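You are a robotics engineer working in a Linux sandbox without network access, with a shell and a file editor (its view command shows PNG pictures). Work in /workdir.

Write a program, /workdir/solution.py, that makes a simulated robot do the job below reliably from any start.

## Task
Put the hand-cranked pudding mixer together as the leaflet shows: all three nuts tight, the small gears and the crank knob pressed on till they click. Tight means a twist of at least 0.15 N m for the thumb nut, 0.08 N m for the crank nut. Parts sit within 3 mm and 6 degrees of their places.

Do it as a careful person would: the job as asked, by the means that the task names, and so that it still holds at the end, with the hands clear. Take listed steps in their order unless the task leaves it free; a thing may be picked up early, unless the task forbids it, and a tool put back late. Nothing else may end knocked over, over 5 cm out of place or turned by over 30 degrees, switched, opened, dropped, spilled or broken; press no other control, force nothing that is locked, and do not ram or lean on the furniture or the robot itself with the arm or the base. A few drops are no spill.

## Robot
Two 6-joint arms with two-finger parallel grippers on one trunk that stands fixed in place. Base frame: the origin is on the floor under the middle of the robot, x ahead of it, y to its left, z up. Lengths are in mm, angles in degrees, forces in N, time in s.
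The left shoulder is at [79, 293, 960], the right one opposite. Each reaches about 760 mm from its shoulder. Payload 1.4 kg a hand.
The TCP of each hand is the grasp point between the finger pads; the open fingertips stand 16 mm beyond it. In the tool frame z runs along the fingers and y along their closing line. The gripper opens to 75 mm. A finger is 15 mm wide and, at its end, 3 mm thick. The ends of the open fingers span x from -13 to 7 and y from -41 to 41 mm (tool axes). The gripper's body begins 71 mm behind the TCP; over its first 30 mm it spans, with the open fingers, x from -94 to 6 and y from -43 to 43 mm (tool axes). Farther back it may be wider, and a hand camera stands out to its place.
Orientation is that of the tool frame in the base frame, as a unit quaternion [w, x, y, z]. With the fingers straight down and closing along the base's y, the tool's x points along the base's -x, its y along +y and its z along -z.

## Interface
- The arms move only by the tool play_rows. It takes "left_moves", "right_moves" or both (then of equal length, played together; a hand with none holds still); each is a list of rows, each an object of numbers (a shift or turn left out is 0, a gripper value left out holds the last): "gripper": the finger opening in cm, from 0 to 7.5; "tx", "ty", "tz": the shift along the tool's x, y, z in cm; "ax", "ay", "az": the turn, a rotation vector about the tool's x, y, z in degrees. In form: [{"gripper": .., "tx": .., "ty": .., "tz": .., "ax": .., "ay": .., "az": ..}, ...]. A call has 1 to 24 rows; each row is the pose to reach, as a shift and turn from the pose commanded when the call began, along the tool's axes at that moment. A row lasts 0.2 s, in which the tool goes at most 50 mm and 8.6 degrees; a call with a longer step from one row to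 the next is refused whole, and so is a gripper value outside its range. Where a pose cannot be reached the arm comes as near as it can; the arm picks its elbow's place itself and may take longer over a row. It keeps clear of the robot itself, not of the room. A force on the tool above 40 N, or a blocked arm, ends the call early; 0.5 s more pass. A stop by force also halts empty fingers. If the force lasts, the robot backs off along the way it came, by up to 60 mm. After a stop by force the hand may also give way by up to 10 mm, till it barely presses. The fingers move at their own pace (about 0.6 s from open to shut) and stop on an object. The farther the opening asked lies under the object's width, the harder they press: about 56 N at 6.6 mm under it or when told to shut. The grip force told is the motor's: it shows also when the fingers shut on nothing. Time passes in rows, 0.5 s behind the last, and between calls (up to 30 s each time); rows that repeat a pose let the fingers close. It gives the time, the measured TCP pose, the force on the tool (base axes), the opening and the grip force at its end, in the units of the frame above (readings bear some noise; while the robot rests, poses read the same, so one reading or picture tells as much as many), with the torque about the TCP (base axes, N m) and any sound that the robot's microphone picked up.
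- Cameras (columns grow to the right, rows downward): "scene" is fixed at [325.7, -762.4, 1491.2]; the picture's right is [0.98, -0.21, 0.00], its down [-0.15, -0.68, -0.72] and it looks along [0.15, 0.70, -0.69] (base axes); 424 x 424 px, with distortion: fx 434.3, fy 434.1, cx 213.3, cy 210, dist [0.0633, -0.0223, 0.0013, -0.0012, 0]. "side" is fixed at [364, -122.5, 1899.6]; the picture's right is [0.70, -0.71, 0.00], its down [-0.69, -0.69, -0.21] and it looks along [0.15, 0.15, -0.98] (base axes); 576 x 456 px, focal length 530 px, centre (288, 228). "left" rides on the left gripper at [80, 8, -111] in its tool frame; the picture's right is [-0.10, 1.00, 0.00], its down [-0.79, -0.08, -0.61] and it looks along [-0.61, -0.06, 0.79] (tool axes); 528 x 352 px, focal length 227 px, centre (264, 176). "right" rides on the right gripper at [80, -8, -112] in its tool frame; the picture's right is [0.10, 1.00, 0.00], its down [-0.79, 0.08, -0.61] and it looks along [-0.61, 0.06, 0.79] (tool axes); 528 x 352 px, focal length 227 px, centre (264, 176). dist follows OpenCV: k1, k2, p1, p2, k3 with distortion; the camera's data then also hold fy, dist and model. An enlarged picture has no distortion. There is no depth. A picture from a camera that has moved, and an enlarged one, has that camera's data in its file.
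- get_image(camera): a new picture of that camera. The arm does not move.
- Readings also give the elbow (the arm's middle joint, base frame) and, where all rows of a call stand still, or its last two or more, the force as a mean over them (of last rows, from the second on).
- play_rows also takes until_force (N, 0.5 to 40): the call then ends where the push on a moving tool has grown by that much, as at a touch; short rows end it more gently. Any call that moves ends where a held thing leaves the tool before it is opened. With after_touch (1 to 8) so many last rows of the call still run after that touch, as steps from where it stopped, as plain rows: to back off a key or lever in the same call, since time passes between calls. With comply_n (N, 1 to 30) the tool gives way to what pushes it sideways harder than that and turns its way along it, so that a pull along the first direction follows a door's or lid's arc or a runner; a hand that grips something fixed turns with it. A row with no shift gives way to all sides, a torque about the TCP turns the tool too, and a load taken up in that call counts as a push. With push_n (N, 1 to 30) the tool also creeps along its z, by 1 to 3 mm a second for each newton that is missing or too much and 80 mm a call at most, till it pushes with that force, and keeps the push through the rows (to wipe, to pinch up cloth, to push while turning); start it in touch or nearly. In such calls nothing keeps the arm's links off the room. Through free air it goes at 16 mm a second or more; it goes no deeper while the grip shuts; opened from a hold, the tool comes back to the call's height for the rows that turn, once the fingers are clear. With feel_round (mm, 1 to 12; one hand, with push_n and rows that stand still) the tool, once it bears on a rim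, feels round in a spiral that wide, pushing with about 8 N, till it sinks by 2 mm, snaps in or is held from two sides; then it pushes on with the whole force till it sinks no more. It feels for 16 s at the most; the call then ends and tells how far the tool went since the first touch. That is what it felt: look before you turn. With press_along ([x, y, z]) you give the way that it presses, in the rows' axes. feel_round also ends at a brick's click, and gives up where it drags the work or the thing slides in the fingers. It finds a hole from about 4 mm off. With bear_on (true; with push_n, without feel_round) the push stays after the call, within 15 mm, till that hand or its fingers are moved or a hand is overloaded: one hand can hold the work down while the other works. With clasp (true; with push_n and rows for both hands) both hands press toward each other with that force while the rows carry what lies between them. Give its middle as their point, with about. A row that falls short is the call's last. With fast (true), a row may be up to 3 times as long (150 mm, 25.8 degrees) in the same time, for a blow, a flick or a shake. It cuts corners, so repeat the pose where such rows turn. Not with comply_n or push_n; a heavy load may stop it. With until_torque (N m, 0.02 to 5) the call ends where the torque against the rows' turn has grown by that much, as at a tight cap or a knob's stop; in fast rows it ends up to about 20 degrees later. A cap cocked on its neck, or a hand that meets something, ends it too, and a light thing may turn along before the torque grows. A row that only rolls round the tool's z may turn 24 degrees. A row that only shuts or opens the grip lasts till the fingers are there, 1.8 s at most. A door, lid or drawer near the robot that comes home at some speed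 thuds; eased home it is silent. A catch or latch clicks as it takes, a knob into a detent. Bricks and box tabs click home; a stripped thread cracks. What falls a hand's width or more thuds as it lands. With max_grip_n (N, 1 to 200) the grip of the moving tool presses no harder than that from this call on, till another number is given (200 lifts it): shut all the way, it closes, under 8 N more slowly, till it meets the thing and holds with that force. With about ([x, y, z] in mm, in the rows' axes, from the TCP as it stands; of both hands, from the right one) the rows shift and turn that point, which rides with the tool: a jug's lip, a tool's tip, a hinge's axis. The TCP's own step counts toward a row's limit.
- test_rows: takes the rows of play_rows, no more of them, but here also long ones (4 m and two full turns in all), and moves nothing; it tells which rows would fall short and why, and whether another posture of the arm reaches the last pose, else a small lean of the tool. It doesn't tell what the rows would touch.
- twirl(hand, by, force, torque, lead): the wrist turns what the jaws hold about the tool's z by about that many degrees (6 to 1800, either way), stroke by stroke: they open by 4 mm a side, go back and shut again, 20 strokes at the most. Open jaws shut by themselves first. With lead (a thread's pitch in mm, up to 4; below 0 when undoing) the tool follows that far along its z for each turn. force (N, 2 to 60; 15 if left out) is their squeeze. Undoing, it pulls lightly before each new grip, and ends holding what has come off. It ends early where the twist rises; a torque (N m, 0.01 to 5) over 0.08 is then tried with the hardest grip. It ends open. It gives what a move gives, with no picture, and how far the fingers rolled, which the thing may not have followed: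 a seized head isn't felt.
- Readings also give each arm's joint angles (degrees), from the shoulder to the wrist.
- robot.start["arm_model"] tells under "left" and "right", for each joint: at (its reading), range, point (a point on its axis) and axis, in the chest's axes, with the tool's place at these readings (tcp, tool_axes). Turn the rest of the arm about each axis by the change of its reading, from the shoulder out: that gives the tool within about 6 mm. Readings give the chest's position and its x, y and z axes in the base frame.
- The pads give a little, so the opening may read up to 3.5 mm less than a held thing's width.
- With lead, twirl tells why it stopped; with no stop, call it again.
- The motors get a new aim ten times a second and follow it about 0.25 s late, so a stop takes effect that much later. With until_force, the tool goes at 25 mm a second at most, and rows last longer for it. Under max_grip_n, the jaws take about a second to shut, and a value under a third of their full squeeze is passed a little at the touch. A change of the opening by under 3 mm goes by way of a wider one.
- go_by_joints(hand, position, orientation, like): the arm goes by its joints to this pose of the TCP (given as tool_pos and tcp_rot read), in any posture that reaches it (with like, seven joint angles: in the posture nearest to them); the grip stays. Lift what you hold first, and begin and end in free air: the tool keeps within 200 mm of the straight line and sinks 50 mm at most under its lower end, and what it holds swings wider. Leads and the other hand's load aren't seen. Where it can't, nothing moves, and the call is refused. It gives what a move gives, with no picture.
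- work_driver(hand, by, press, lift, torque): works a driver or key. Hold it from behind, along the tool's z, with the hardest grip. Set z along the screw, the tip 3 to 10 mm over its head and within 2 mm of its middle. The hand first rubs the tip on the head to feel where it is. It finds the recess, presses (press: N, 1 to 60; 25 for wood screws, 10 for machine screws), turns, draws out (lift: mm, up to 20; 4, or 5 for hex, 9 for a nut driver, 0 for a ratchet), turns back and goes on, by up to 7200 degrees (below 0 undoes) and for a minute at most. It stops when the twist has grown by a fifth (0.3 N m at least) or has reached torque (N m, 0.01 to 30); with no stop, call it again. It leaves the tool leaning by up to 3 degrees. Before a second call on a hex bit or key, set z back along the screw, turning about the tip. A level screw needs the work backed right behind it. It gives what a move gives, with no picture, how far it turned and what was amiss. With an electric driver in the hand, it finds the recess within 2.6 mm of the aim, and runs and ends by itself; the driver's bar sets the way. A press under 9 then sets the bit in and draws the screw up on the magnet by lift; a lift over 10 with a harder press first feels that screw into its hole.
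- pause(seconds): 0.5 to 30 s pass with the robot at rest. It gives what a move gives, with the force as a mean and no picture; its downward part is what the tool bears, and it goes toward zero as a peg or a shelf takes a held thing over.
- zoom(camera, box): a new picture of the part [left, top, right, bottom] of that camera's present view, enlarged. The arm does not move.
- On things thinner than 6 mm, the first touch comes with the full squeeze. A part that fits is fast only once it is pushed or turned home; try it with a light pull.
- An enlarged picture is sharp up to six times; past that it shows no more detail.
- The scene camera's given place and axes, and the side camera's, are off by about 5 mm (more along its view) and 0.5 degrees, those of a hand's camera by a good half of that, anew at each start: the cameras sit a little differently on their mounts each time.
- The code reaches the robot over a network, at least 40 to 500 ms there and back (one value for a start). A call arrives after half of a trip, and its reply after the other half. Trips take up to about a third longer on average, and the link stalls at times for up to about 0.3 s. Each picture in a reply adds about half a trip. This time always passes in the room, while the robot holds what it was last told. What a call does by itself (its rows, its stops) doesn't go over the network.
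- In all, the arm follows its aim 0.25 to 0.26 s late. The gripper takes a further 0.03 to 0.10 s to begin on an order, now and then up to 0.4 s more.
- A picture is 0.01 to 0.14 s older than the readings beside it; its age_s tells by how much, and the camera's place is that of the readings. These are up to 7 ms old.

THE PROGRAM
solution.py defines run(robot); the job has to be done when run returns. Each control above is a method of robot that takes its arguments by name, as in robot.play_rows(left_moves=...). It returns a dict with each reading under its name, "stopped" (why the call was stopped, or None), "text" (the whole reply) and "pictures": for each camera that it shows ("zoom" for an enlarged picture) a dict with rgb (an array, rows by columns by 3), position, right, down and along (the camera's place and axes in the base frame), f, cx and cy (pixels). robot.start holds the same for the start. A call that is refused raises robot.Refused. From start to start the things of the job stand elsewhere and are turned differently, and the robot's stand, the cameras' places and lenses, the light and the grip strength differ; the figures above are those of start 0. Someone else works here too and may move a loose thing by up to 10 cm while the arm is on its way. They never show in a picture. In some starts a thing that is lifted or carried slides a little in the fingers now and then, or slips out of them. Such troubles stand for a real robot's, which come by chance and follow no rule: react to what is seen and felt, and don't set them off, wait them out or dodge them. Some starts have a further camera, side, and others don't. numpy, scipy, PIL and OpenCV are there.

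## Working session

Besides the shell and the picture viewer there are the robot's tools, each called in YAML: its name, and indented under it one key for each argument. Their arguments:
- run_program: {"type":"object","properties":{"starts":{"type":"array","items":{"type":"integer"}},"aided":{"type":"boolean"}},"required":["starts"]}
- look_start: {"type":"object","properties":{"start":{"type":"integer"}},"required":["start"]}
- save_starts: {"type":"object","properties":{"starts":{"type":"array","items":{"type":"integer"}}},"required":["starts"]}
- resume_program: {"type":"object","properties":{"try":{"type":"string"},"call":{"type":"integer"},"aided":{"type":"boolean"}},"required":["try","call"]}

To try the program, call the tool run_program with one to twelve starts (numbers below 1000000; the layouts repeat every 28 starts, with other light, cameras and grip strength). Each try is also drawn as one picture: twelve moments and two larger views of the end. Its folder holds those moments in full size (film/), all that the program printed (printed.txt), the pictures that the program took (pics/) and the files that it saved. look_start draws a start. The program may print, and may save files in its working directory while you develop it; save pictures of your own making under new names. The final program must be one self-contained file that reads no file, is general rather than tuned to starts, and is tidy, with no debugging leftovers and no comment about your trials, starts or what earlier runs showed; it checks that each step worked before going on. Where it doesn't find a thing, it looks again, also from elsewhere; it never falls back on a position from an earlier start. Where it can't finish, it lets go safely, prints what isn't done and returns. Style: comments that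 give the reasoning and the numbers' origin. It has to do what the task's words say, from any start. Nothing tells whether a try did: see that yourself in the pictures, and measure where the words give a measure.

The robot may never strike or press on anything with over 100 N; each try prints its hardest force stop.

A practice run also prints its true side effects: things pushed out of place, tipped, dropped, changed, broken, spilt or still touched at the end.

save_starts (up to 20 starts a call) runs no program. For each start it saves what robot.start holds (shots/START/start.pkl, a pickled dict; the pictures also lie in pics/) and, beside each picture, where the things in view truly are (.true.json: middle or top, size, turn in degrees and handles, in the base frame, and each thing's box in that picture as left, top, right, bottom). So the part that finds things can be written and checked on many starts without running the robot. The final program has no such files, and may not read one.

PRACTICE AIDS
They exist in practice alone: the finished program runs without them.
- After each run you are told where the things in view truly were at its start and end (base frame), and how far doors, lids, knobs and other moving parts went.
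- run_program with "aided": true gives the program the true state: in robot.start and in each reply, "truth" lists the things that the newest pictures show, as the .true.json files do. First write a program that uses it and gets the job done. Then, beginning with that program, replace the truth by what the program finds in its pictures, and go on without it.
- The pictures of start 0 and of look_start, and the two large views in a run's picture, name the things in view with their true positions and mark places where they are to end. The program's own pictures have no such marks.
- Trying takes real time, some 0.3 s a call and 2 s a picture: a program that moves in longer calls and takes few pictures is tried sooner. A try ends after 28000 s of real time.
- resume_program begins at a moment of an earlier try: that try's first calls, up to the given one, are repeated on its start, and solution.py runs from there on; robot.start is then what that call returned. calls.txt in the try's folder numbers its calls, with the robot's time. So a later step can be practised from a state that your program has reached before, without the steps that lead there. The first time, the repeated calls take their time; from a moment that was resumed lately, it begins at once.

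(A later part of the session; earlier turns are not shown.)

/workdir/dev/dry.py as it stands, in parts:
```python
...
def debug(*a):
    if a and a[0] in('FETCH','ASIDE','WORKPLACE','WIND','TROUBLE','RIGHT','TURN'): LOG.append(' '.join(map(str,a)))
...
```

View /tmp/a.png

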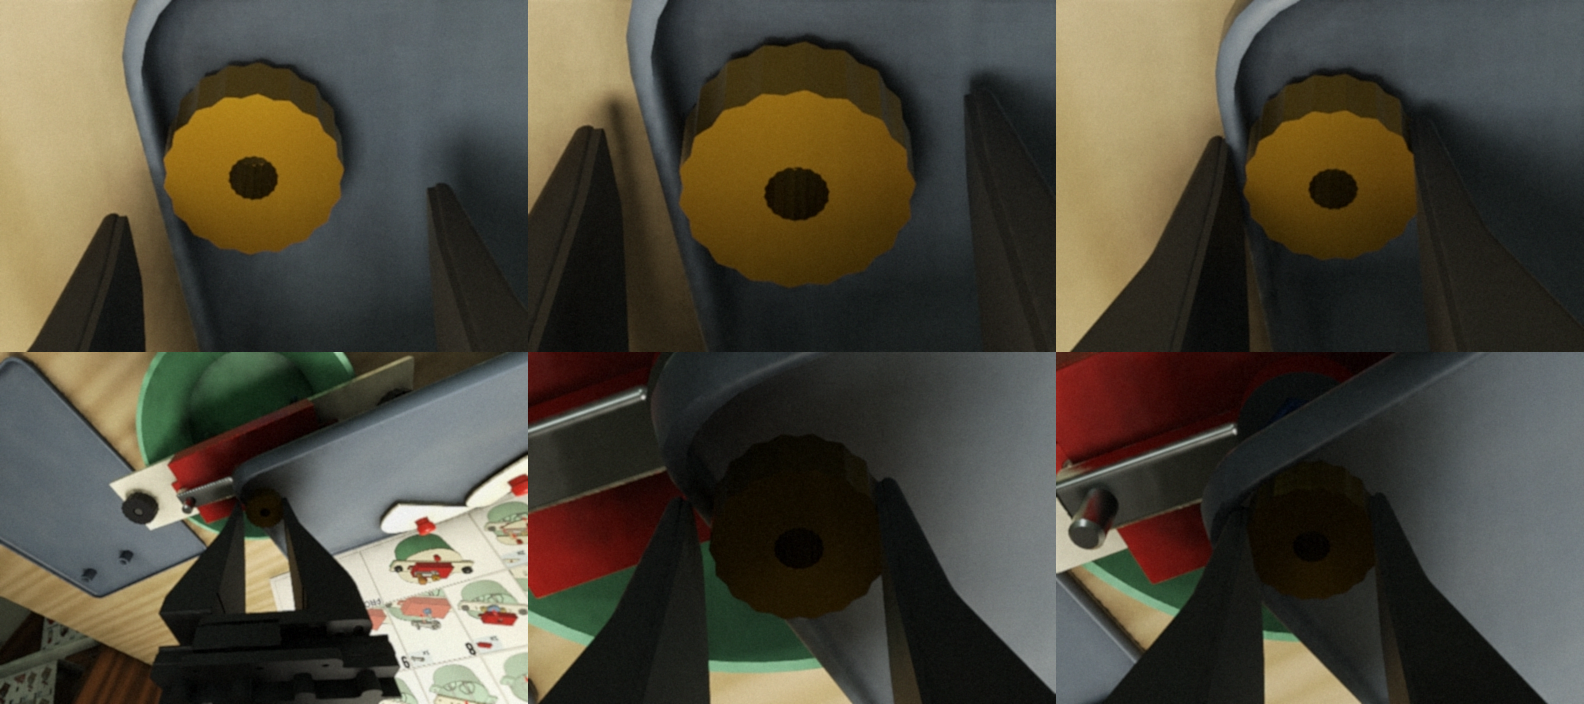

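```bash
cd /workdir; python3 - <<'E'
import glob,re,collections
D=collections.defaultdict(list)
for f in sorted(glob.glob('runs/03[4-9]*/debug.txt')+glob.glob('runs/04*/debug.txt')):
    cur=None
    for l in open(f):
        m=re.match(r'(FETCH|ASIDE|STAND) ([a-z ]+?) [\[\d]',l)
        if m: cur=m.group(2); line=l
        if l.startswith('shut') and cur:
            p=l.split(']')[-1].split()
            D[cur].append((float(p[0]),f.split('/')[1]))
for k,v in D.items():
    v.sort(); print(k,len(v),[x[0] for x in v[:6]],'med',v[len(v)//2][0],[x for x in v[-6:]])
E
cat src/27_parts.py
```

```text
large gear 55 [17.9, 17.9, 17.9, 17.9, 17.9, 17.9] med 18.5 [(18.7, '038_start28'), (18.7, '038_start44'), (18.7, '039_start34'), (18.7, '042_start31'), (18.8, '042_start36'), (26.1, '041_start13')]
crank knob 45 [6.5, 6.7, 21.7, 21.8, 21.8, 22.0] med 22.1 [(22.2, '042_start30'), (22.2, '042_start39'), (22.3, '036_start3'), (22.3, '037_start3'), (22.4, '038_start35'), (58.3, '041_start7')]
beater 75 [4.6, 6.3, 6.3, 6.3, 6.3, 6.3] med 6.6 [(22.1, '041_start6'), (26.0, '041_start0'), (26.9, '041_start6'), (28.2, '041_start0'), (58.4, '041_start13'), (58.4, '041_start6')]
bridge 38 [6.8, 6.9, 6.9, 6.9, 6.9, 6.9] med 7.0 [(7.1, '042_start31'), (7.1, '042_start33'), (7.2, '034_start2'), (7.2, '037_start15'), (7.2, '038_start44'), (7.2, '039_start44')]
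thumb nut 63 [6.6, 18.2, 25.9, 25.9, 25.9, 26.0] med 26.5 [(26.8, '038_start37'), (26.8, '039_start44'), (26.9, '034_start5'), (26.9, '037_start10'), (26.9, '042_start31'), (27.0, '036_start12')]
small gear 74 [21.4, 21.5, 21.5, 21.5, 21.6, 21.6] med 21.8 [(22.1, '036_start6'), (22.1, '038_start35'), (22.1, '038_start35'), (22.1, '038_start35'), (22.1, '041_start6'), (24.8, '042_start36')]
cover 39 [58.1, 58.2, 58.2, 58.2, 58.3, 58.3] med 58.4 [(58.5, '038_start37'), (58.5, '039_start37'), (58.5, '042_start30'), (58.5, '042_start36'), (58.5, '042_start36'), (58.5, '042_start39')]
crank arm 68 [6.5, 6.5, 6.5, 6.5, 6.5, 6.6] med 24.7 [(28.2, '037_start2'), (28.2, '038_start34'), (28.2, '039_start44'), (28.2, '042_start31'), (28.2, '042_start36'), (28.3, '042_start40')]
crank nut 35 [6.6, 22.1, 22.1, 22.1, 22.1, 22.1] med 22.4 [(22.8, '038_start42'), (22.8, '038_start44'), (22.8, '042_start36'), (22.8, '042_start40'), (25.2, '042_start33'), (58.4, '041_start2')]
splash lid 67 [17.9, 17.9, 17.9, 18.0, 18.0, 18.0] med 18.2 [(18.3, '038_start28'), (18.3, '038_start44'), (18.3, '038_start44'), (18.4, '042_start29'), (18.4, '042_start31'), (18.4, '042_start31')]
# ======================================================================================
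# The parts, measured in close pictures (mm). Each stands on z = 0; x is its long axis.
# ======================================================================================

TABLE = 720.0       # height of the table's top; the calibration ties each arm to it
# How far from the mixer's middle the studs, the beaters, the cover's pins and the crank's pin are.
STUD, SOCKET, PIN, THROW = 111.0, 36.0, 65.0, 50.3


def bowl_shape():
    shape = Shape(2.5)
    shape.cone(77.9, 6.4, 95.5, 90, filled=False)
    shape.circle(91.8, 90)
    shape.circle(74.3, 7.2)
    rings = [at_height(ring(radius, 32), z) for radius, z in ((77.9, 6.4), (95.5, 90), (75.8, 7.2), (92.8, 90))]
    for k in range(32):
        shape.solid(np.concatenate([points[[k - 1, k]] for points in rings]))
    shape.prism(ring(76, 32), 0, 7.2, top=0, foot=0, side=0)
    shape.pitch = 1.2
    for way in (-1, 1):
        socket, stud = (way * SOCKET, 0), (way * STUD, 0)
        shape.cone(8.9, 7.2, 8.9, 27.1, socket, foot=0.3)
        shape.circle(5.6, 27.1, socket)
        shape.prism(box(way * 93.6, way * 125.7, -18.8, 18.8), 82.1, 89.3, top=0, foot=0, side=0)
        for z in (82.1, 89.3):
            shape.line([way * 125.7, -17, z], [way * 125.7, 17, z], 0.5)
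            for y in (-18.8, 18.8):
                shape.line([way * 95.6, y, z], [way * 123.7, y, z], 0.5)
        shape.cone(3.8, 89.3, 3.8, 111, stud, top=0, foot=0)
        shape.circle(2.9, 112, stud, 0.5)
    return shape


def small_gear_shape():
    shape = Shape(0.7)
    teeth = cog(12, (10.9, -12), (13.45, -4), (13.45, 4), (10.9, 12))
    shape.prism(teeth, 0, 12, foot=0.3, side=0, filled=False)
    shape.cone(10.9, 0, 10.9, 12, top=0, foot=0, side=0)
    for tooth in teeth.reshape(12, 4, 2):
        shape.prism(tooth, 0, 12, top=0, foot=0, side=0)
        for corner in tooth[1:3]:
            shape.line([*corner, 0], [*corner, 12], 0.2)
    shape.cone(7.8, 12, 7.8, 16.2, top=0.3)
    shape.shoulder(7.8, 17, 0.8)
    return shape


def large_gear_shape():
    shape = Shape(0.9)
    teeth = cog(24, (23, 1.5), (25.5, 5.5), (25.5, 9.5), (23, 13.5))
    shape.prism(teeth, 0, 12, foot=0.3, side=0, filled=False)
    shape.cone(23.7, 0, 23.7, 12, top=0, foot=0, side=0)
    shape.rod([0, 0, 0], 25.4, [0, 0, 12], 25.4)
    shape.cone(10, 12, 10, 24.5, top=0.5, foot=1)
    shape.prism(ring(9.3, 6, start=30), 24.5, 32.7, side=1)
    shape.loop(ring(7.85, 6, start=30), 34)
    shape.circle(4.2, 34, weight=2)
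    return shape


def nut_shape(radius, height, bore):
    shape = Shape(0.6)
    flutes = cog(18, (1.021 * radius, 0), (0.979 * radius, 10))
    shape.prism(flutes, 3, height, foot=0.7, side=0, filled=False)
    for corner in flutes[::2]:
        shape.line([*corner, 3], [*corner, height], 0.15)
    shape.cone(0.99 * radius, 3, 0.99 * radius, height, top=0, foot=0, side=0)
    shape.circle(bore, height, weight=2)
    shape.cone(0.7 * radius, 0, 0.7 * radius, 3, top=0, foot=0, side=0)
    return shape


def knob_shape():
    shape = Shape(0.7)
    shape.cone(9, 0, 9, 15, top=0, foot=1)
    shape.cone(9, 15, 12, 22, top=0.5)
    shape.cone(12, 22, 12, 31.2, top=0, foot=0)
    shape.shoulder(12, 36, 4.8)
    return shape


def beater_shape():
    shape = Shape(1.2)
    shape.cone(4, 0, 4, 88, top=0)
    shape.cone(3, 90, 3, 101.3, top=0, foot=0)
    shape.cone(3, 101.3, 1.5, 104, foot=0)
    for k in range(4):
        bends = [out * heading(45 + 90 * k) + z * UP
                 for out, z in ((4, 23.4), (25.1, 27.9), (28.2, 47.6), (16.2, 65.9), (4, 70.9))]
        for a, b in zip(bends, bends[1:]):
            shape.rod(a, 1.35, b, 1.35, 0.6)
    shape.bulk(np.r_[at_height(ring(29), 26), at_height(ring(29), 50)])
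    shape.bulk(np.r_[at_height(ring(22), 50), at_height(ring(17.5), 66), at_height(ring(5), 70)])
    return shape


def bridge_shape():
    shape = Shape(1.5)
    shape.prism(box(-126, 126, -28, 28), 0, 8)
    shape.pitch = 0.8
    for way in (-1, 1):
        shape.circle(4.3, 8, (way * STUD, 0))
        shape.circle(4.2, 8, (way * SOCKET, 0))
        shape.cone(2.9, 8, 2.9, 20, (way * PIN, 0), top=0.5, foot=0.3, side=0.5)
    shape.cone(4, 8, 4, 42.5, top=0.3, foot=0.3, side=0.6)
    shape.cone(3, 42.5, 3, 53.5, top=0.6, foot=0)
    return shape


def cover_shape():
    shape = Shape(1.2)
    shape.prism(box(-55.6, 55.6, -29.5, 29.5), 0, 23)
    shape.circle(10.8, 23)
    for way in (-1, 1):
        shape.prism(box(way * 55.6, way * 73, -9, 9), 0, 4.6)
        shape.circle(3.75, 4.6, (way * PIN, 0))
    return shape


def crank_shape():
    shape = Shape(0.8)
    shape.cone(14.6, 0, 14.6, 8.5, top=0)
    shape.circle(14.6, 8.5, arc=(32, 328))
    shape.loop(ring(9.65, 6, start=30), 8.5, 1.5)
    shape.prism(box(12.5, 59, -7.5, 7.5), 0, 7.8, top=0, foot=0, side=0)
    for z, weight in ((7.8, 1), (0, 0.5)):
        corners = at_height(box(12.5, 59, -7.5, 7.5), z)
        for a, b in zip(corners, corners[1:]):
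            shape.line(a, b, weight)
    shape.cone(4, 7.8, 4, 21.5, (THROW, 0), top=0)
    shape.circle(3.1, 22.8, (THROW, 0))
    return shape


def lid_shape():
    """Its origin is the middle of its arc, which comes to lie over the middle of the bowl."""
    def segment(radius, y, count):
        angles = np.linspace(math.asin(y / radius), math.pi - math.asin(y / radius), count)
        return np.c_[np.cos(angles), np.sin(angles)] * radius

    shape = Shape(1.5)
    shape.prism(segment(98.2, 30.3, 33), 5.5, 8.1, side=0)
    shape.prism(segment(91, 33.4, 17), 0, 5.5, top=0, side=0)
    shape.pitch = 0.8
    shape.cone(7.8, 8.1, 7.8, 17.3, (0, 60), top=0, foot=1)
    shape.cone(9.8, 17.3, 9.8, 25, (0, 60), top=0, foot=1)
    shape.shoulder(9.8, 27.8, 2.8, (0, 60))
    return shape


def tray_shape():
    def outline(inset):
        return np.concatenate([ring(13 - inset, 16, (x * 124.5, y * 137), 90 * k)[:5]
                               for k, (x, y) in enumerate(((1, 1), (-1, 1), (-1, -1), (1, -1)))])

    shape = Shape(4)
    outer, inner = outline(0), outline(6)
    shape.prism(outer, 0, 11, foot=1, side=0, filled=False)
    shape.loop(inner, 11, 0.5)
    shape.prism(inner, 0, 4, top=0, foot=0, side=0)
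    for k in range(len(outer)):
        shape.bulk(np.r_[at_height(outer[[k - 1, k]], 12), at_height(inner[[k - 1, k]], 12)])
    return shape


def tube_shape():
    shape = Shape()
    shape.cone(9, 0, 9, 20)
    shape.circle(5.4, 20)
    return shape


def foot_shape(bore, collar=0):
    """What shows of a round part only when it has fallen over."""
    shape = Shape(0.6)
    shape.circle(bore, 0, weight=2)
    if collar:
        shape.cone(collar, 0, collar, 3, top=0.5, foot=1, filled=False)
    return shape


def evenly(outline, pitch):
    """Points along a closed outline, at most `pitch` apart."""
    return np.concatenate([np.linspace(a, b, math.ceil(norm(b - a) / pitch), endpoint=False)
                           for a, b in zip(outline, np.roll(outline, -1, 0))])


def underside(corners):
    """A grid of points all over the foot of a convex piece."""
    outline = cv2.convexHull(corners[:, :2].astype(np.float32))
    xs, ys = (np.arange(low + 2, high, 8.0) for low, high in zip(corners.min(0)[:2], corners.max(0)[:2]))
    inside = [(x, y) for x in xs for y in ys if cv2.pointPolygonTest(outline, (x, y), False) > 0]
    return at_height(np.reshape(inside, (-1, 2)), corners[:, 2].min())


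ANY = range(0, 360, 15)
ALONG = (0, 180)


class Kind:
    """A kind of thing, and how it is held.

    period: the turn after which it looks the same (0 if round); spins: those after which it fits
    the same; handles: for each, the lowest point that the fingertips reach on the upright line
    through it, its width, and the hand's headings that fit. All but the first are makeshifts."""

    def __init__(self, name, shape, count=1, period=360, spins=ANY, handles=()):
        self.name, self.shape, self.count, self.period = name, shape, count, period
        self.spins, self.handles = spins, handles
        self.height = shape.corners[:, 2].max()
        self.rim = at_height(evenly(cv2.convexHull(shape.corners[:, :2].astype(np.float32))[:, 0], 12), 0)
        self.points = np.concatenate([shape.corners] + [underside(corners) for corners in shape.hulls])
        self.middle = (self.rim.min(0) + self.rim.max(0)) / 2
        self.extent = lengths(self.rim - self.middle).max()
        self.part, self.lean, self.stance = self, 0, np.eye(4)


BOWL = Kind("bowl", bowl_shape(), period=180)
TRAY = Kind("tray", tray_shape(), 2, 180)
TUBE = Kind("holder tube", tube_shape(), 2, 0)      # these stand fixed on one of the trays
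BEATER = Kind("beater", beater_shape(), 2, 90, ANY, [((0, 0, 77), 8, ANY)])
BRIDGE = Kind("bridge", bridge_shape(), 1, 180, ALONG, [((0, 0, 24), 8, ANY)])
THUMB_NUT = Kind("thumb nut", nut_shape(14, 15, 4.27), 2, 20, ANY, [((0, 0, 3.5), 28, ANY), ((0, 0, 9.2), 28, ANY)])
SMALL_GEAR = Kind("small gear", small_gear_shape(), 2, 30, ANY, [((0, 0, 3), 23, ANY), ((0, 0, 7), 23, ANY)])
LARGE_GEAR = Kind("large gear", large_gear_shape(), 1, 60, range(0, 360, 60), [((0, 0, 15), 20, ANY)])
COVER = Kind("cover", cover_shape(), 1, 180, ALONG, [((0, 0, 8), 59, ALONG), ((0, 0, 14), 59, ALONG),
                                                     ((30, 0, 14), 59, ALONG), ((-30, 0, 14), 59, ALONG)])
CRANK = Kind("crank arm", crank_shape(), 1, 360, ALONG, [((0, 0, 2.5), 27.6, (-30, -15, 0, 15, 30, 150, 165, 180, 195, 210)),
                                                         ((29, 0, 2), 15, ALONG), ((THROW, 0, 11), 8, ANY)])
CRANK_NUT = Kind("crank nut", nut_shape(12, 13, 3.23), 1, 20, ANY, [((0, 0, 3.5), 24, ANY), ((0, 0, 9.2), 24, ANY)])
KNOB = Kind("crank knob", knob_shape(), 1, 0, ANY, [((0, 0, 19), 24, ANY)])
LID = Kind("splash lid", lid_shape(), 2, 360, (0,), [((0, 60, 13), 20, ANY)])
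PARTS = (BEATER, BRIDGE, THUMB_NUT, SMALL_GEAR, LARGE_GEAR, COVER, CRANK, CRANK_NUT, KNOB, LID)


# For the parts that can turn over (the flat ones don't): the height and the width at which the fingers then
# take them, what shows of their foot, the leans at which they come to rest, which are those of the faces of
# their convex hull, and the leans from which they fall on their feet.
FALLS = {BEATER: (82, 8, None, (84, 108), (0,)),
         THUMB_NUT: (9, 28, foot_shape(4.27, 9.8), (90, 180), (10, 25, 38)),
         CRANK_NUT: (8, 24, foot_shape(3.23, 8.4), (90, 180), (10, 25, 38)),
         SMALL_GEAR: (6, 23, foot_shape(3.1), (90, 180), (10, 25, 38)),
         LARGE_GEAR: (6, 48, foot_shape(4.2), (90, 128, 180), (10, 25, 40, 50)),
         KNOB: (26, 24, foot_shape(4.1), (82, 180), (0, 10)),
         CRANK: (4, 27.6, None, (90, 108, 167), (10, 25, 38, 72, 78))}


class Fallen(Kind):
    """A part that lies on its side or on its head: turned by `spin` about its own z, and then leaning over
    by `lean` degrees about y. The fingers take it along y, and may let go at one of the leans `release`."""

    def __init__(self, part, lean, spin=0):
        height, width, foot, rests, feet = FALLS[part]
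        R, waist = rot([0, lean, 0]) @ rot([0, 0, spin]), height * UP
        if part is CRANK and abs(R[1, 0]) > 0.65:       # its arm is in the way at the hub, so the pin serves
            waist, width, feet = np.array([THROW, 0, 17.5]), 8, feet[:3]
        lowest = (part.shape.edges(1000 * R[1])[0] @ R[2]).min()
        stance = pose(-(R @ waist) * [1, 1, 0] - lowest * UP, R)
        # A hand can tip by some 100 degrees over the table, so a part on its head is first laid on its side.
        self.release = [angle for angle in (*feet, rests[0], rests[0] + 10) if 25 < lean - angle < 110]
        shape = Group([(shape, stance) for shape in (part.shape, foot) if shape])
        # The fingertips reach 5 mm past the waist, so that the part can't be squeezed out.
        handle = max(apply(stance, waist)[2] - 5, 2.5) * UP
        if lean == 180:
            super().__init__(part.name, shape, 0, part.period, ANY, [(handle, width, ANY)])
        else:
            super().__init__(part.name, shape, 0, 360, (0,), [(handle, width, ALONG)])
        self.part, self.lean, self.spin, self.stance = part, lean, spin, stance


@functools.lru_cache(None)
def stances(part, propped=False):
    """The ways in which a part comes to rest by itself or, if asked, also against something."""
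    if part not in FALLS:
        return (part,)
    leans = FALLS[part][3]
    if part is CRANK:
        return part, *(Fallen(part, lean, spin) for lean in leans for spin in ((83, -83) if lean < 135 else (180,)))
    between = [lean for lean in (30, 60, 120, 150) if propped and min(abs(lean - other) for other in leans) > 12]
    return part, *(Fallen(part, lean) for lean in (*between, *leans))


class Thing:
    def __init__(self, kind, T):
        self.kind, self.shape, self.T = kind, kind.shape, T
        self.tight = self.moved = False


def as_it_lies(part, T):
    """The thing for a part at pose T, whichever way up that is."""
    kind = part
    if part in FALLS and lean_of(T) > 40:
        kind = stances(part)[-1]
        if lean_of(T) < 160:
            kind = Fallen(part, *Rotation.from_matrix(T[:3, :3]).as_euler("ZYZ", degrees=True)[1:])
    return Thing(kind, T @ inv(kind.stance))
```

```bash
cd /workdir; cat src/85_mixer.py src/90_run.py
```

```text
# ======================================================================================
# Putting the mixer together
# ======================================================================================

class Step:
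    """One picture of the leaflet. The seats are poses on the bowl, or on the part `on`.

    Heights over the seat, from the parts' sizes: at `arrival` the part first comes alongside
    something, at `entry` it meets its pin, and a nut comes to `rest` on its thread. It passes what is
    alongside `swerve` mm farther out. A part that goes on two pins has them `span` mm from its middle."""

    def __init__(self, kind, seats, entry, arrival=0, on=None, swerve=0, span=0, clicks=False, rest=0, pitch=0, torque=0):
        self.kind, self.seats, self.entry, self.arrival = kind, seats, entry, max(entry, arrival)
        self.on, self.swerve, self.span, self.clicks = on, swerve, span, clicks
        self.rest, self.pitch, self.torque = rest, pitch, torque

    def has_started(self, offset):
        """Whether a part at this offset from its seat is on its pin, or on both."""
        height = offset[2] + self.span * abs(math.radians(offset[4]))
        return height < max(self.entry - 3, (self.entry + self.rest) / 2)


def pair(x, z):
    return [pose([x, 0, z]), pose([-x, 0, z])]


# The torques are a third over those asked for; at about 0.25 N m the bowl would turn on the table.
STEPS = (
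    Step(BEATER, pair(SOCKET, 7), entry=20, arrival=83),
    Step(BRIDGE, [pose([0, 0, 90])], entry=22, span=STUD),
    Step(THUMB_NUT, pair(STUD, 98), entry=14, rest=7.5, pitch=1.25, torque=0.2),
    Step(SMALL_GEAR, pair(SOCKET, 98), entry=13, clicks=True),
    Step(LARGE_GEAR, [pose([0, 0, 98])], entry=45.5),
    Step(COVER, [pose([0, 0, 98])], entry=12, arrival=46, span=PIN),
    Step(CRANK, [pose([0, 0, 24.5])], entry=9.5, arrival=21, on=LARGE_GEAR),
    Step(CRANK_NUT, [pose([0, 0, 133.4])], entry=10.1, rest=6.1, pitch=1.0, torque=0.11),
    Step(KNOB, [pose([THROW, 0, 7.8])], entry=15, on=CRANK, clicks=True),
    Step(LID, [upright([0, 0, 84.5], yaw) for yaw in (0, 180)], entry=5.5, arrival=37, swerve=3),
)


class Fitter(Handler):

    def seats_of(self, step):
        """The step's seats in the bowl's frame. The gears may have turned, so a part that bears one is looked at."""
        if not step.on:
            return step.seats
        bearer = next(thing for thing in self.mounted if thing.kind is step.on)
        arm = self.find_mixer()
        view = arm.close_up(apply(bearer.T, at_height(ring(2 * bearer.kind.extent), 20)), 3)
        found = self.search(view, bearer, 2, 180)
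        debug("bearer", round(found.score, 2), gap(found.T, bearer.T))
        if found.score > 0.4:
            bearer.T = levelled(bearer.T, yaw_of(found.T))
        on_bowl = inv(self.bowl.T) @ bearer.T
        # Of a hexagon's six ways, this is the one along the bridge.
        return [levelled(on_bowl, wrap(yaw_of(on_bowl), bearer.kind.period)) @ seat for seat in step.seats]

    def fetch(self, kind, seats, rise):
        """Take a part of that kind so that it can be brought down on one of the seats from `rise` mm
        above. Where that is much more awkward than it need be, the part is first moved to a handier
        spot; the crank and the lids bear that least. Returns the arm and the seat."""
        for hop in range(5):
            goals, options = spun([self.bowl.T @ seat for seat in seats], kind.spins), []
            things = [thing for thing in self.loose() if thing.kind is kind]
            any_grip = sorted((Move(grip.cost, arm, grip) for arm in self.arms for grip in grips_of(kind, False)),
                              key=lambda take: take.cost)
            ideal = bringing(any_grip, goals, rise, self.relief(things))
            if not ideal:
                self.workplace = None
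                break
            for thing in things:
                takes = self.takes(thing)
                move = bringing(takes, goals, rise, self.relief([thing]))
                options += [(move.cost - (takes[0].cost - takes[0].grip.cost) / 1.5, move, thing)] if move else []
            cost, move, thing = min(options, key=lambda option: option[0], default=(99, None, None))
            if cost < ideal.cost + (2.5 if kind in (CRANK, LID) else 5) + 3 * hop:
                debug("FETCH", kind.name, thing.T[:3, 3].round(), move.arm.name, move.grip.tilt, round(move.cost, 1), round(ideal.cost, 1))
                return move.arm, levelled(inv(self.bowl.T) @ self.take_for(thing, move))
            self.set_aside(thing or min(things, key=lambda thing: reach_of(self.arms, thing.T[:3, 3])[1]), goals[0][:3, 3],
                           None if kind.spins is ANY else functools.partial(turn_left, goals))
        raise Trouble(f"no hand can bring the {kind.name} to its place")

    def offset(self, T, seat):
        """The shift and turn of pose T from a seat, along the bowl's axes."""
        return gap(inv(self.bowl.T) @ T, seat)

    def lower(self, arm, seat, above, pace=2.0):
        """Go down to `above` mm over the seat, and see where the held part has got to. The arm gives
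        way by about 1 mm to the newton, so aiming too low presses only lightly."""
        arm.move(shifted(self.bowl.T @ seat, above * UP) @ inv(arm.hold), pace)
        return self.sight_offset(arm, seat)

    def sight_offset(self, arm, seat):
        force = arm.force
        self.sight_both(arm)
        debug("  at", self.offset(arm.T @ arm.hold, seat), "F", force, "true", truth_near(self, arm.held.kind, seat))
        return self.offset(arm.T @ arm.hold, seat)

    def wiggle(self, arm):
        """Rock and twist the held part under the present push, by some 3 mm at its rim."""
        swing = min(math.degrees(3.4 / arm.held.kind.extent), 8)
        part, tool = arm.T @ arm.hold, arm.T
        moves = [np.r_[1.5 * heading(phase), min(swing, 2) * heading(phase + 90) + swing * heading(phase / 2)[1] * UP]
                 for phase in range(0, 721, 40)]
        arm.play([nudged(arm.aim, gap(nudged(part, move) @ inv(arm.hold), tool)) for move in moves] + [arm.aim],
                 until_force=20)

    def press_home(self, arm, seat, step):
        """Bring a part that has started on its pin all the way down. Returns whether it got there."""
        def is_home(offset):
            return offset[2] - step.rest < 1.8 and (norm(offset[3:5]) < 2.5 or step.kind.extent < 30)

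        if step.clicks:
            for force in (4, 8, 14, 20):
                if not arm.clicked:
                    arm.play([arm.aim] * 5, push_n=force, press_along=(-UP @ arm.T[:3, :3]).round(3).tolist())
                    debug("  push", force, arm.force)
            return self.sight_offset(arm, seat)[2] < (3.0 if arm.clicked else 0.8)
        offset = self.offset(arm.T @ arm.hold, seat)
        seat = shifted(seat, offset[:3] * [1, 1, 0])        # the pin now guides it
        for _ in range(10):
            # In stages, so that it presses with no more than about 12 N where it catches on the way.
            before, offset = offset[2], self.lower(arm, seat, max(offset[2] - 10, step.rest - 4), 3)
            if not is_home(offset) and offset[2] > before - 6:
                self.wiggle(arm)
                offset = self.sight_offset(arm, seat)
                if not is_home(offset) and offset[2] > before - 2:
                    return False
            if is_home(offset):
                return True
        return False

    def hook_on(self, arm, seat, step, attempt):
        """Start the crank on its hexagon, which has no lead-in and 0.3 mm of play.

        Tipped by 10 degrees and set 3.5 mm toward its low side, the hole takes in a side of the
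        hexagon even from 2 mm off. Drawn back under a light touch, its walls lead the rest in.
        Friction and the arm's give hold the crank back, so the hand aims far past the middle, and shakes."""
        def tipped(way, slide, aside=0.0, tip=10.0):
            return seat @ pose(slide * heading(way) + aside * heading(way + 90), rot(tip * heading(way + 90)))

        def tool(way, slide, aside, tip, above):
            return shifted(self.bowl.T @ tipped(way, slide, aside, tip), (step.entry + above) * UP) @ inv(arm.hold)

        def shake(start, end):
            """From one (slide, aside, tip, height) to another, swaying sideways and up and down."""
            arm.play([arm.aim_for(tool(way, *(start + (end - start) * min(k / 8, 1) + min(k / 8, 1) * np.array(
                [0, 4 * heading(45 * k)[1], 0, 1.5 * heading(60 * k)[1]])))) for k in range(1, 25)])
            return self.sight_offset(arm, seat)

        # A hand that presses gives way outward, so the draw goes that way too. The low side can't be
        # that of the crank's own arm, which would touch the cover.
        ways = [way for way in range(60, 360, 60)
                if all(arm.joints_for(tool(way, slide, 0, 10, above)) is not None for slide, above in ((4, 12), (-12, -5)))]
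        ways.sort(key=lambda way: -heading(way) @ apply(inv(self.bowl.T @ seat), arm.linkage.base))
        way = (ways + [180, 120])[attempt % 2]
        self.align(arm, tipped(way, 3.5), step.entry + 5, 1 if attempt else 2, -(self.bowl.T @ seat)[:3, :3] @ heading(way))
        arm.play([arm.aim_for(tool(way, 3.5, 0, 10, above)) for above in (3, 1, -1, -2.5, -2.5)])
        now, goal = np.array([3.5, 0, 10, -2.5]), np.array([-8, 0, 10, -3.5])
        for _ in range(4):
            offset, now = shake(now, goal), goal
            slide, aside, _ = rot([0, 0, -yaw_of(seat) - way]) @ offset[:3]
            debug("HOOK", way, arm.grip.tilt, now, round(slide, 1), round(aside, 1), round(offset[2], 1))
            if step.has_started(offset) or slide < -2 or abs(aside) > 2.5:
                break
            # Short of the middle it needs a harder draw; at the middle, less tip and more weight.
            goal = now + ([-3.5, -1.5 * aside, 0, 0] if slide > 0.8 else [0, -1.5 * aside, -3, -1.5])
        ease = np.r_[np.linspace(now, [now[0], now[1], 0, -7], 8), np.linspace([now[0], now[1], 0, -7], [0, 0, 0, -7], 8)]
        arm.play([arm.aim_for(tool(way, *numbers)) for numbers in ease])
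        return self.sight_offset(arm, seat)

    def insert(self, arm, seat, step, away):
        """Put the held part on its pin; where it lands on top, lift it and aim again.

        A pin takes a part from about 1 mm off, and sight may err as much. `odds` tells, for each
        offset as seen, how likely it is to be the true place; each miss lowers it there."""
        shifts = np.stack(np.meshgrid(np.arange(-4, 4.1, 0.25), np.arange(-4, 4.1, 0.25), [0.0]), -1)[:, :, 0]
        odds = (1 + (shifts ** 2).sum(2) / 2.5) ** -2
        arm.clicked = False
        for attempt in range(9):
            shift = shifts.reshape(-1, 3)[cv2.GaussianBlur(odds, (0, 0), 3).argmax()]   # it lands within 0.75 mm of its aim
            if step.kind is CRANK:
                offset = landed = self.hook_on(arm, seat, step, attempt)
            else:
                self.align(arm, shifted(seat, shift), step.entry + 5, 1 if attempt else 2, away)
                offset = landed = self.lower(arm, shifted(seat, shift), step.entry - 6.5) + np.r_[shift, 0, 0, 0]
                if not step.has_started(offset):
                    self.wiggle(arm)
                    offset = self.sight_offset(arm, seat)
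                    debug("WIGGLE", step.has_started(offset))
            if step.has_started(offset) and self.press_home(arm, seat, step):
                debug("ON", step.kind.name, attempt)
                return
            debug("STUCK", attempt, shift[:2], landed[:2])
            for missed in (shift, landed):      # under the push it may have slid from the one to the other
                odds *= 1 - 0.6 * np.exp(-((shifts[..., :2] - missed[:2]) ** 2).sum(2) / 1.3)
            clear = step.entry + 5 - self.offset(arm.T @ arm.hold, seat)[2]
            free = shifted(arm.aim, step.swerve * away)
            arm.play([free] * 2 + between(free, shifted(free, (clear + arm.read[2, 3] - arm.aim[2, 3]) * UP), 4))
        raise Trouble(f"the {step.kind.name} does not go on")

    def sight_seated(self, arm, thing, seat):
        """Look for a part that has been let go on its seat. Returns whether it is to be seen there."""
        view = arm.close_up(apply(thing.T, thing.shape.corners), 6)
        blockers = self.blockers(view, thing.T[:3, 3], [thing])
        starts = thing.T, self.bowl.T @ levelled(seat, yaw_of(inv(self.bowl.T) @ thing.T))
        best = max((fit([view], thing.shape, T, [1, 1, 3, 2, 2, 4], blockers, reach) for T in starts for reach in (1.5, 3)),
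                   key=lambda found: found.score)
        debug("SEATED", thing.kind.name, round(best.score, 2), self.offset(best.T, seat), "true", truth_near(self, thing.kind, seat))
        if best.score > 0.4:
            thing.T = best.T
        return best.score > 0.4

    def check_seated(self, arm, thing, seat):
        """Sight errs by up to 1.5 mm and a degree, and a part that has caught somewhere stands 5 mm or more too high."""
        if not (self.sight_mixer([arm.picture()]) and self.sight_seated(arm, thing, seat)
                or self.sight_seated(self.find_mixer(), thing, seat)):
            self.lose(thing)
            raise Trouble(f"the {thing.kind.name} is not to be seen in its place")
        heights = apply(inv(self.bowl.T @ seat) @ thing.T, thing.kind.rim)[:, 2]
        if not arm.clicked and (heights.mean() > 2.8 or heights.max() > 4.5):
            raise Trouble(f"the {thing.kind.name} does not sit right")

    def mount(self, step):
        """Fetch a part of the step and put it on a free seat."""
        taken = [apply(inv(self.bowl.T) @ thing.T, thing.kind.middle) for thing in self.mounted if thing.kind is step.kind]
        seats = [seat for seat in self.seats_of(step)
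                 if all(norm(apply(seat, step.kind.middle) - middle) > 30 for middle in taken)]
        arm, seat = self.fetch(step.kind, seats, step.arrival + 16)
        self.failed.append((arm, arm.grip.tilt))        # until the part is on
        thing, passing = arm.held, seat @ pose([0, step.swerve, 0])
        away = (self.bowl.T @ seat)[:3, 1] * (step.swerve > 0)
        if step.kind is BRIDGE:     # once over its place it hides the ears, so these are first seen from aside
            passing = min((seat @ pose([0, y, 0]) for y in (-45, 45)),
                          key=lambda T: norm((self.bowl.T @ T)[:3, 3] - arm.linkage.base))
        self.go(arm, shifted(self.bowl.T @ passing, (step.arrival + 12) * UP) @ inv(arm.hold))
        if step.kind is BRIDGE:
            self.align(arm, passing, step.entry + 8, 1)
        if step.arrival > step.entry:
            self.align(arm, passing, step.arrival + 6, 1, away)
            arm.move(shifted(self.bowl.T @ passing, (step.entry + 10) * UP) @ inv(arm.hold), 6)
        self.insert(arm, seat, step, away)
        if step.swerve:     # drawn against the bowl's rim, a lid finds its middle
            arm.move(shifted(self.bowl.T @ passing, -UP) @ inv(arm.hold), 1.5)
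        self.let_go(arm)
        seat = shifted(seat, step.rest * UP)
        self.check_seated(arm, thing, seat)
        thing.T = self.bowl.T @ levelled(seat, yaw_of(inv(self.bowl.T) @ thing.T) if step.kind.extent < 60 else None)
        self.mounted.append(thing)
        self.failed = []

    # ---- nuts ----

    def winding(self, seat, kind):
        """The arm, its grip and the longest run of the hand's headings in which it can hold a nut on its stud."""
        relief, best = self.relief(), None
        for tilt in (0, 10, 20, 30):
            grip = Grip(kind, 1, 0, tilt, 10)
            for arm in self.arms:
                out = self.bowl.T[:3] @ seat[:, 3] - arm.linkage.base
                run, middle = [], math.degrees(math.atan2(out[1], out[0]))
                for yaw in middle + np.arange(-120, 121, 10):
                    tool = levelled(self.bowl.T @ seat, yaw) @ inv(grip.hold)
                    fits = strain(arm, tool, grip.gape, relief) is not None and all(
                        arm.joints_for(shifted(tool, up * UP), 6) is not None for up in (0, 30))
                    run = run + [yaw] if fits else []
                    if len(run) > 3 and (not best or len(run) - tilt / 4 > best[0]):
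                        best = len(run) - tilt / 4, arm, grip, run[-1], run[0]
        if not best:
            raise Trouble(f"no hand can turn the {kind.name}")
        return best[1:]

    def wind(self, nut, step):
        """Screw a nut that rests on its thread down and tight, stroke by stroke, looking after each."""
        seat = min(step.seats, key=lambda seat: norm(self.offset(nut.T, seat)[:3]))
        arm, grip, first, last = self.winding(seat, nut.kind)
        debug("WIND", arm.name, grip.tilt, round(first - last))

        def tool(yaw, above):
            return shifted(levelled(self.bowl.T @ seat, yaw), above * UP) @ inv(grip.hold)

        def sweep(a, b, above, pace, **options):
            aims = [arm.aim]
            for yaw in np.linspace(a, b, math.ceil(abs(b - a) / pace) + 2)[1:]:
                aims += between(aims[-1], arm.aim_for(tool(yaw, above)), 20)
            stopped = arm.play(aims[1:], **options)
            return stopped, (a + b) / 2 + wrap(yaw_of(arm.T @ grip.hold) - (a + b) / 2)

        def look():
            if not self.sight_mixer([arm.picture()]):
                raise Trouble("the bowl is not where it was")
            if not self.look_at(arm, nut, 2):
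                self.lose(nut)
                raise Trouble(f"the {nut.kind.name} is no longer on its stud")
            seen = self.offset(nut.T, seat)[2]
            nut.T = shifted(levelled(self.bowl.T @ seat, yaw_of(nut.T)), max(seen, 0) * UP)
            return seen

        def stroke(height, angle, pace, squeeze, torque):
            """Returns whether the twist has risen by that torque, and the nut's height."""
            arm.play([arm.aim], 0, max_grip_n=squeeze)
            stopped, yaw = sweep(first, first - angle, height - 3, pace, until_torque=torque)
            debug("  stroke", round(first - yaw), bool(stopped), arm.opening, arm.reply[arm.name + "_moment"], (stopped or "")[25:60])
            height = max(height - step.pitch * (first - yaw) / 360, 0)
            arm.play([arm.aim], grip.gape)
            sweep(yaw, first, height, 7)
            arm.settle()
            nut.T = shifted(levelled(self.bowl.T @ seat, yaw_of(nut.T)), height * UP)
            height = look()
            debug("  height", round(height, 1), truth_near(self, nut.kind, seat))
            return "torque" in (stopped or ""), height

        self.go(arm, tool(first, step.rest + 20), grip.gape)
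        arm.approach(tool(first, step.rest + 20))
        height = look()
        arm.move(tool(first, height), pace=6)
        # Twice the strokes that the thread needs. The soft grip slips before the bowl would turn.
        stops = 0
        for _ in range(math.ceil(720 * step.rest / step.pitch / (first - last)) + 6):
            before = self.bowl.T
            stopped, height = stroke(height, *((20, 2, 30, step.torque) if stops else (first - last, 7, 14, 0.08)))
            stopped |= bool(stops) and abs(gap(self.bowl.T, before)[5]) > 3
            # It is down if it stops less than 3.5 mm up, which is twice what sight may err by.
            stops = stops + 1 if stopped and height < 3.5 else 0
            if stops == 3:
                nut.tight = True
                break
        arm.play(arm.line(arm.aim_for(tool(first, 25)), 8), max_grip_n=200)
        if not nut.tight:
            raise Trouble(f"the {nut.kind.name} does not get tight")

    # ---- the crank's turn ----

    def square_crank(self):
        """Turn the crank back along the bridge, if the work on it or beside it has turned it."""
        for _ in range(8):
            seat = self.seats_of(next(step for step in STEPS if step.kind is KNOB))[0]
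            askew = wrap(yaw_of(seat), 180)
            debug("ASKEW", round(askew, 1))
            if abs(askew) < 2.5:
                return
            self.turn_crank(seat, -np.clip(askew, -18, 18))
        raise Trouble("the crank does not stay along the bridge")

    def turn_crank(self, seat, angle):
        """Fingers that shut gently along the knob's circle bring it to the middle between them."""
        knob = next(thing for thing in self.mounted if thing.kind is KNOB)
        knob.T, goal = self.bowl.T @ seat, upright([0, 0, 0], angle) @ seat
        takes = [take for take in takings(self.arms, KNOB, self.bowl.T @ goal, self.relief([knob]))
                 if abs(take.grip.hold[1, 1]) > 0.8]
        if not takes:
            raise Trouble("no hand can turn the crank")
        take = min(takes, key=lambda take: take.cost - 10 * abs(take.grip.hold[1, 1]))
        arm = take.arm

        def tool(above):
            return shifted(self.bowl.T @ goal, above * UP) @ inv(take.grip.hold)

        self.go(arm, tool(25), 70)
        arm.approach(tool(25))
        self.sight_mixer([arm.picture()])
        arm.approach(tool(22))
        arm.move(tool(3), pace=8)
        arm.play([arm.aim] * 2, 0, max_grip_n=10)
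        arm.play([arm.aim] * 2, take.grip.gape, max_grip_n=200)
        knob.T = self.bowl.T @ goal
        self.withdraw(arm, 25)

    # ---- the whole job ----

    def stand_all_up(self):
        for _ in range(6):
            fallen = [thing for thing in self.loose() if thing.kind.lean]
            if not fallen:
                return
            self.stand_up(fallen[0])
        raise Trouble("a part does not stay upright")

    def do(self, step):
        """Whatever is left of a step."""
        while True:
            if self.workplace is None:
                self.bring_bowl()
            self.stand_all_up()
            done = [thing for thing in self.mounted if thing.kind is step.kind]
            slack = [thing for thing in done if step.pitch and not thing.tight]
            if slack:
                self.wind(slack[0], step)
            elif len(done) < len(step.seats):
                self.mount(step)
            else:
                return self.square_crank() if step.kind in (KNOB, LID) else None
            dump(self, step.kind.name.replace(" ", "") + str(len(done)) + "t" * bool(slack))

    def still_holds(self, arm):
        """After a stop, let the fingers come to rest: the part may have slipped out of them."""
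        arm.rest()
        arm.adrift = True
        arm.settle()
        if arm.held and arm.opening < 4:
            arm.held.T = arm.T @ arm.hold
            self.lose(arm.held)
            arm.held = None
        return arm.held

    def free_hand(self):
        """Leave the busy hand empty and clear of things."""
        arm = self.busy
        if not self.still_holds(arm):
            arm.play([arm.aim] * 2, min(arm.opening + 12, 75), max_grip_n=200)
            return self.withdraw(arm, 30)
        try:
            self.lift(arm)
            self.sight_held(arm, arm.close_up(apply(arm.T @ arm.hold, arm.held.shape.corners), 20))
            self.put_away(arm)
        except Trouble:
            thing = self.still_holds(arm)
            if thing:       # rather than drag it about, set it on whatever is under it
                drop = self.relief([thing]).room(apply(arm.T, body_of(arm)), 0)
                arm.move(shifted(arm.T, -max(drop, 0) * UP), 5, until_force=12)
                self.let_go(arm)
                self.lose(thing)
            raise

    def persist(self, step):
        """Do a step; after any trouble, take stock and go on from there."""
        searches = 0
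        for attempt in range(12):
            try:
                if attempt:
                    self.free_hand()
                    self.find_mixer()
                    if self.workplace is not None and not self.at_workplace():
                        self.workplace = None
                # What is not needed yet may still turn up once other things have been moved.
                if self.must_search or step.kind in self.missing():
                    self.find_missing(); surveyed(self)
                if step.kind not in self.missing():
                    return self.do(step)
                searches += 1
            except Trouble as trouble:
                print(f"Trying again: {trouble}.")
                debug("TROUBLE", trouble); on_trouble(self)
            if searches == 2:
                raise Trouble(f"a {step.kind.name} is not to be found")
        raise Trouble("it went wrong too often")


def run(robot):
    robot = Tap(robot)
    fitter, left = Fitter(robot), list(STEPS)
    try:
        fitter.learn_arms()
        while left:
            fitter.persist(left[0])
            left.pop(0)
    except Trouble as trouble:
        print(f"Giving up: {trouble}. Not fitted: " + ", ".join(step.kind.name for step in left) + ".")
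    for job in [fitter.free_hand] * bool(left) + [functools.partial(fitter.park, arm) for arm in fitter.arms]:
        try:
            job()
        except Trouble as trouble:
            print(f"A hand is not quite clear: {trouble}.")
    if not left:
        print("The mixer is put together.")
    debug("THE END", [step.kind.name for step in left]); final_truth(fitter)
```

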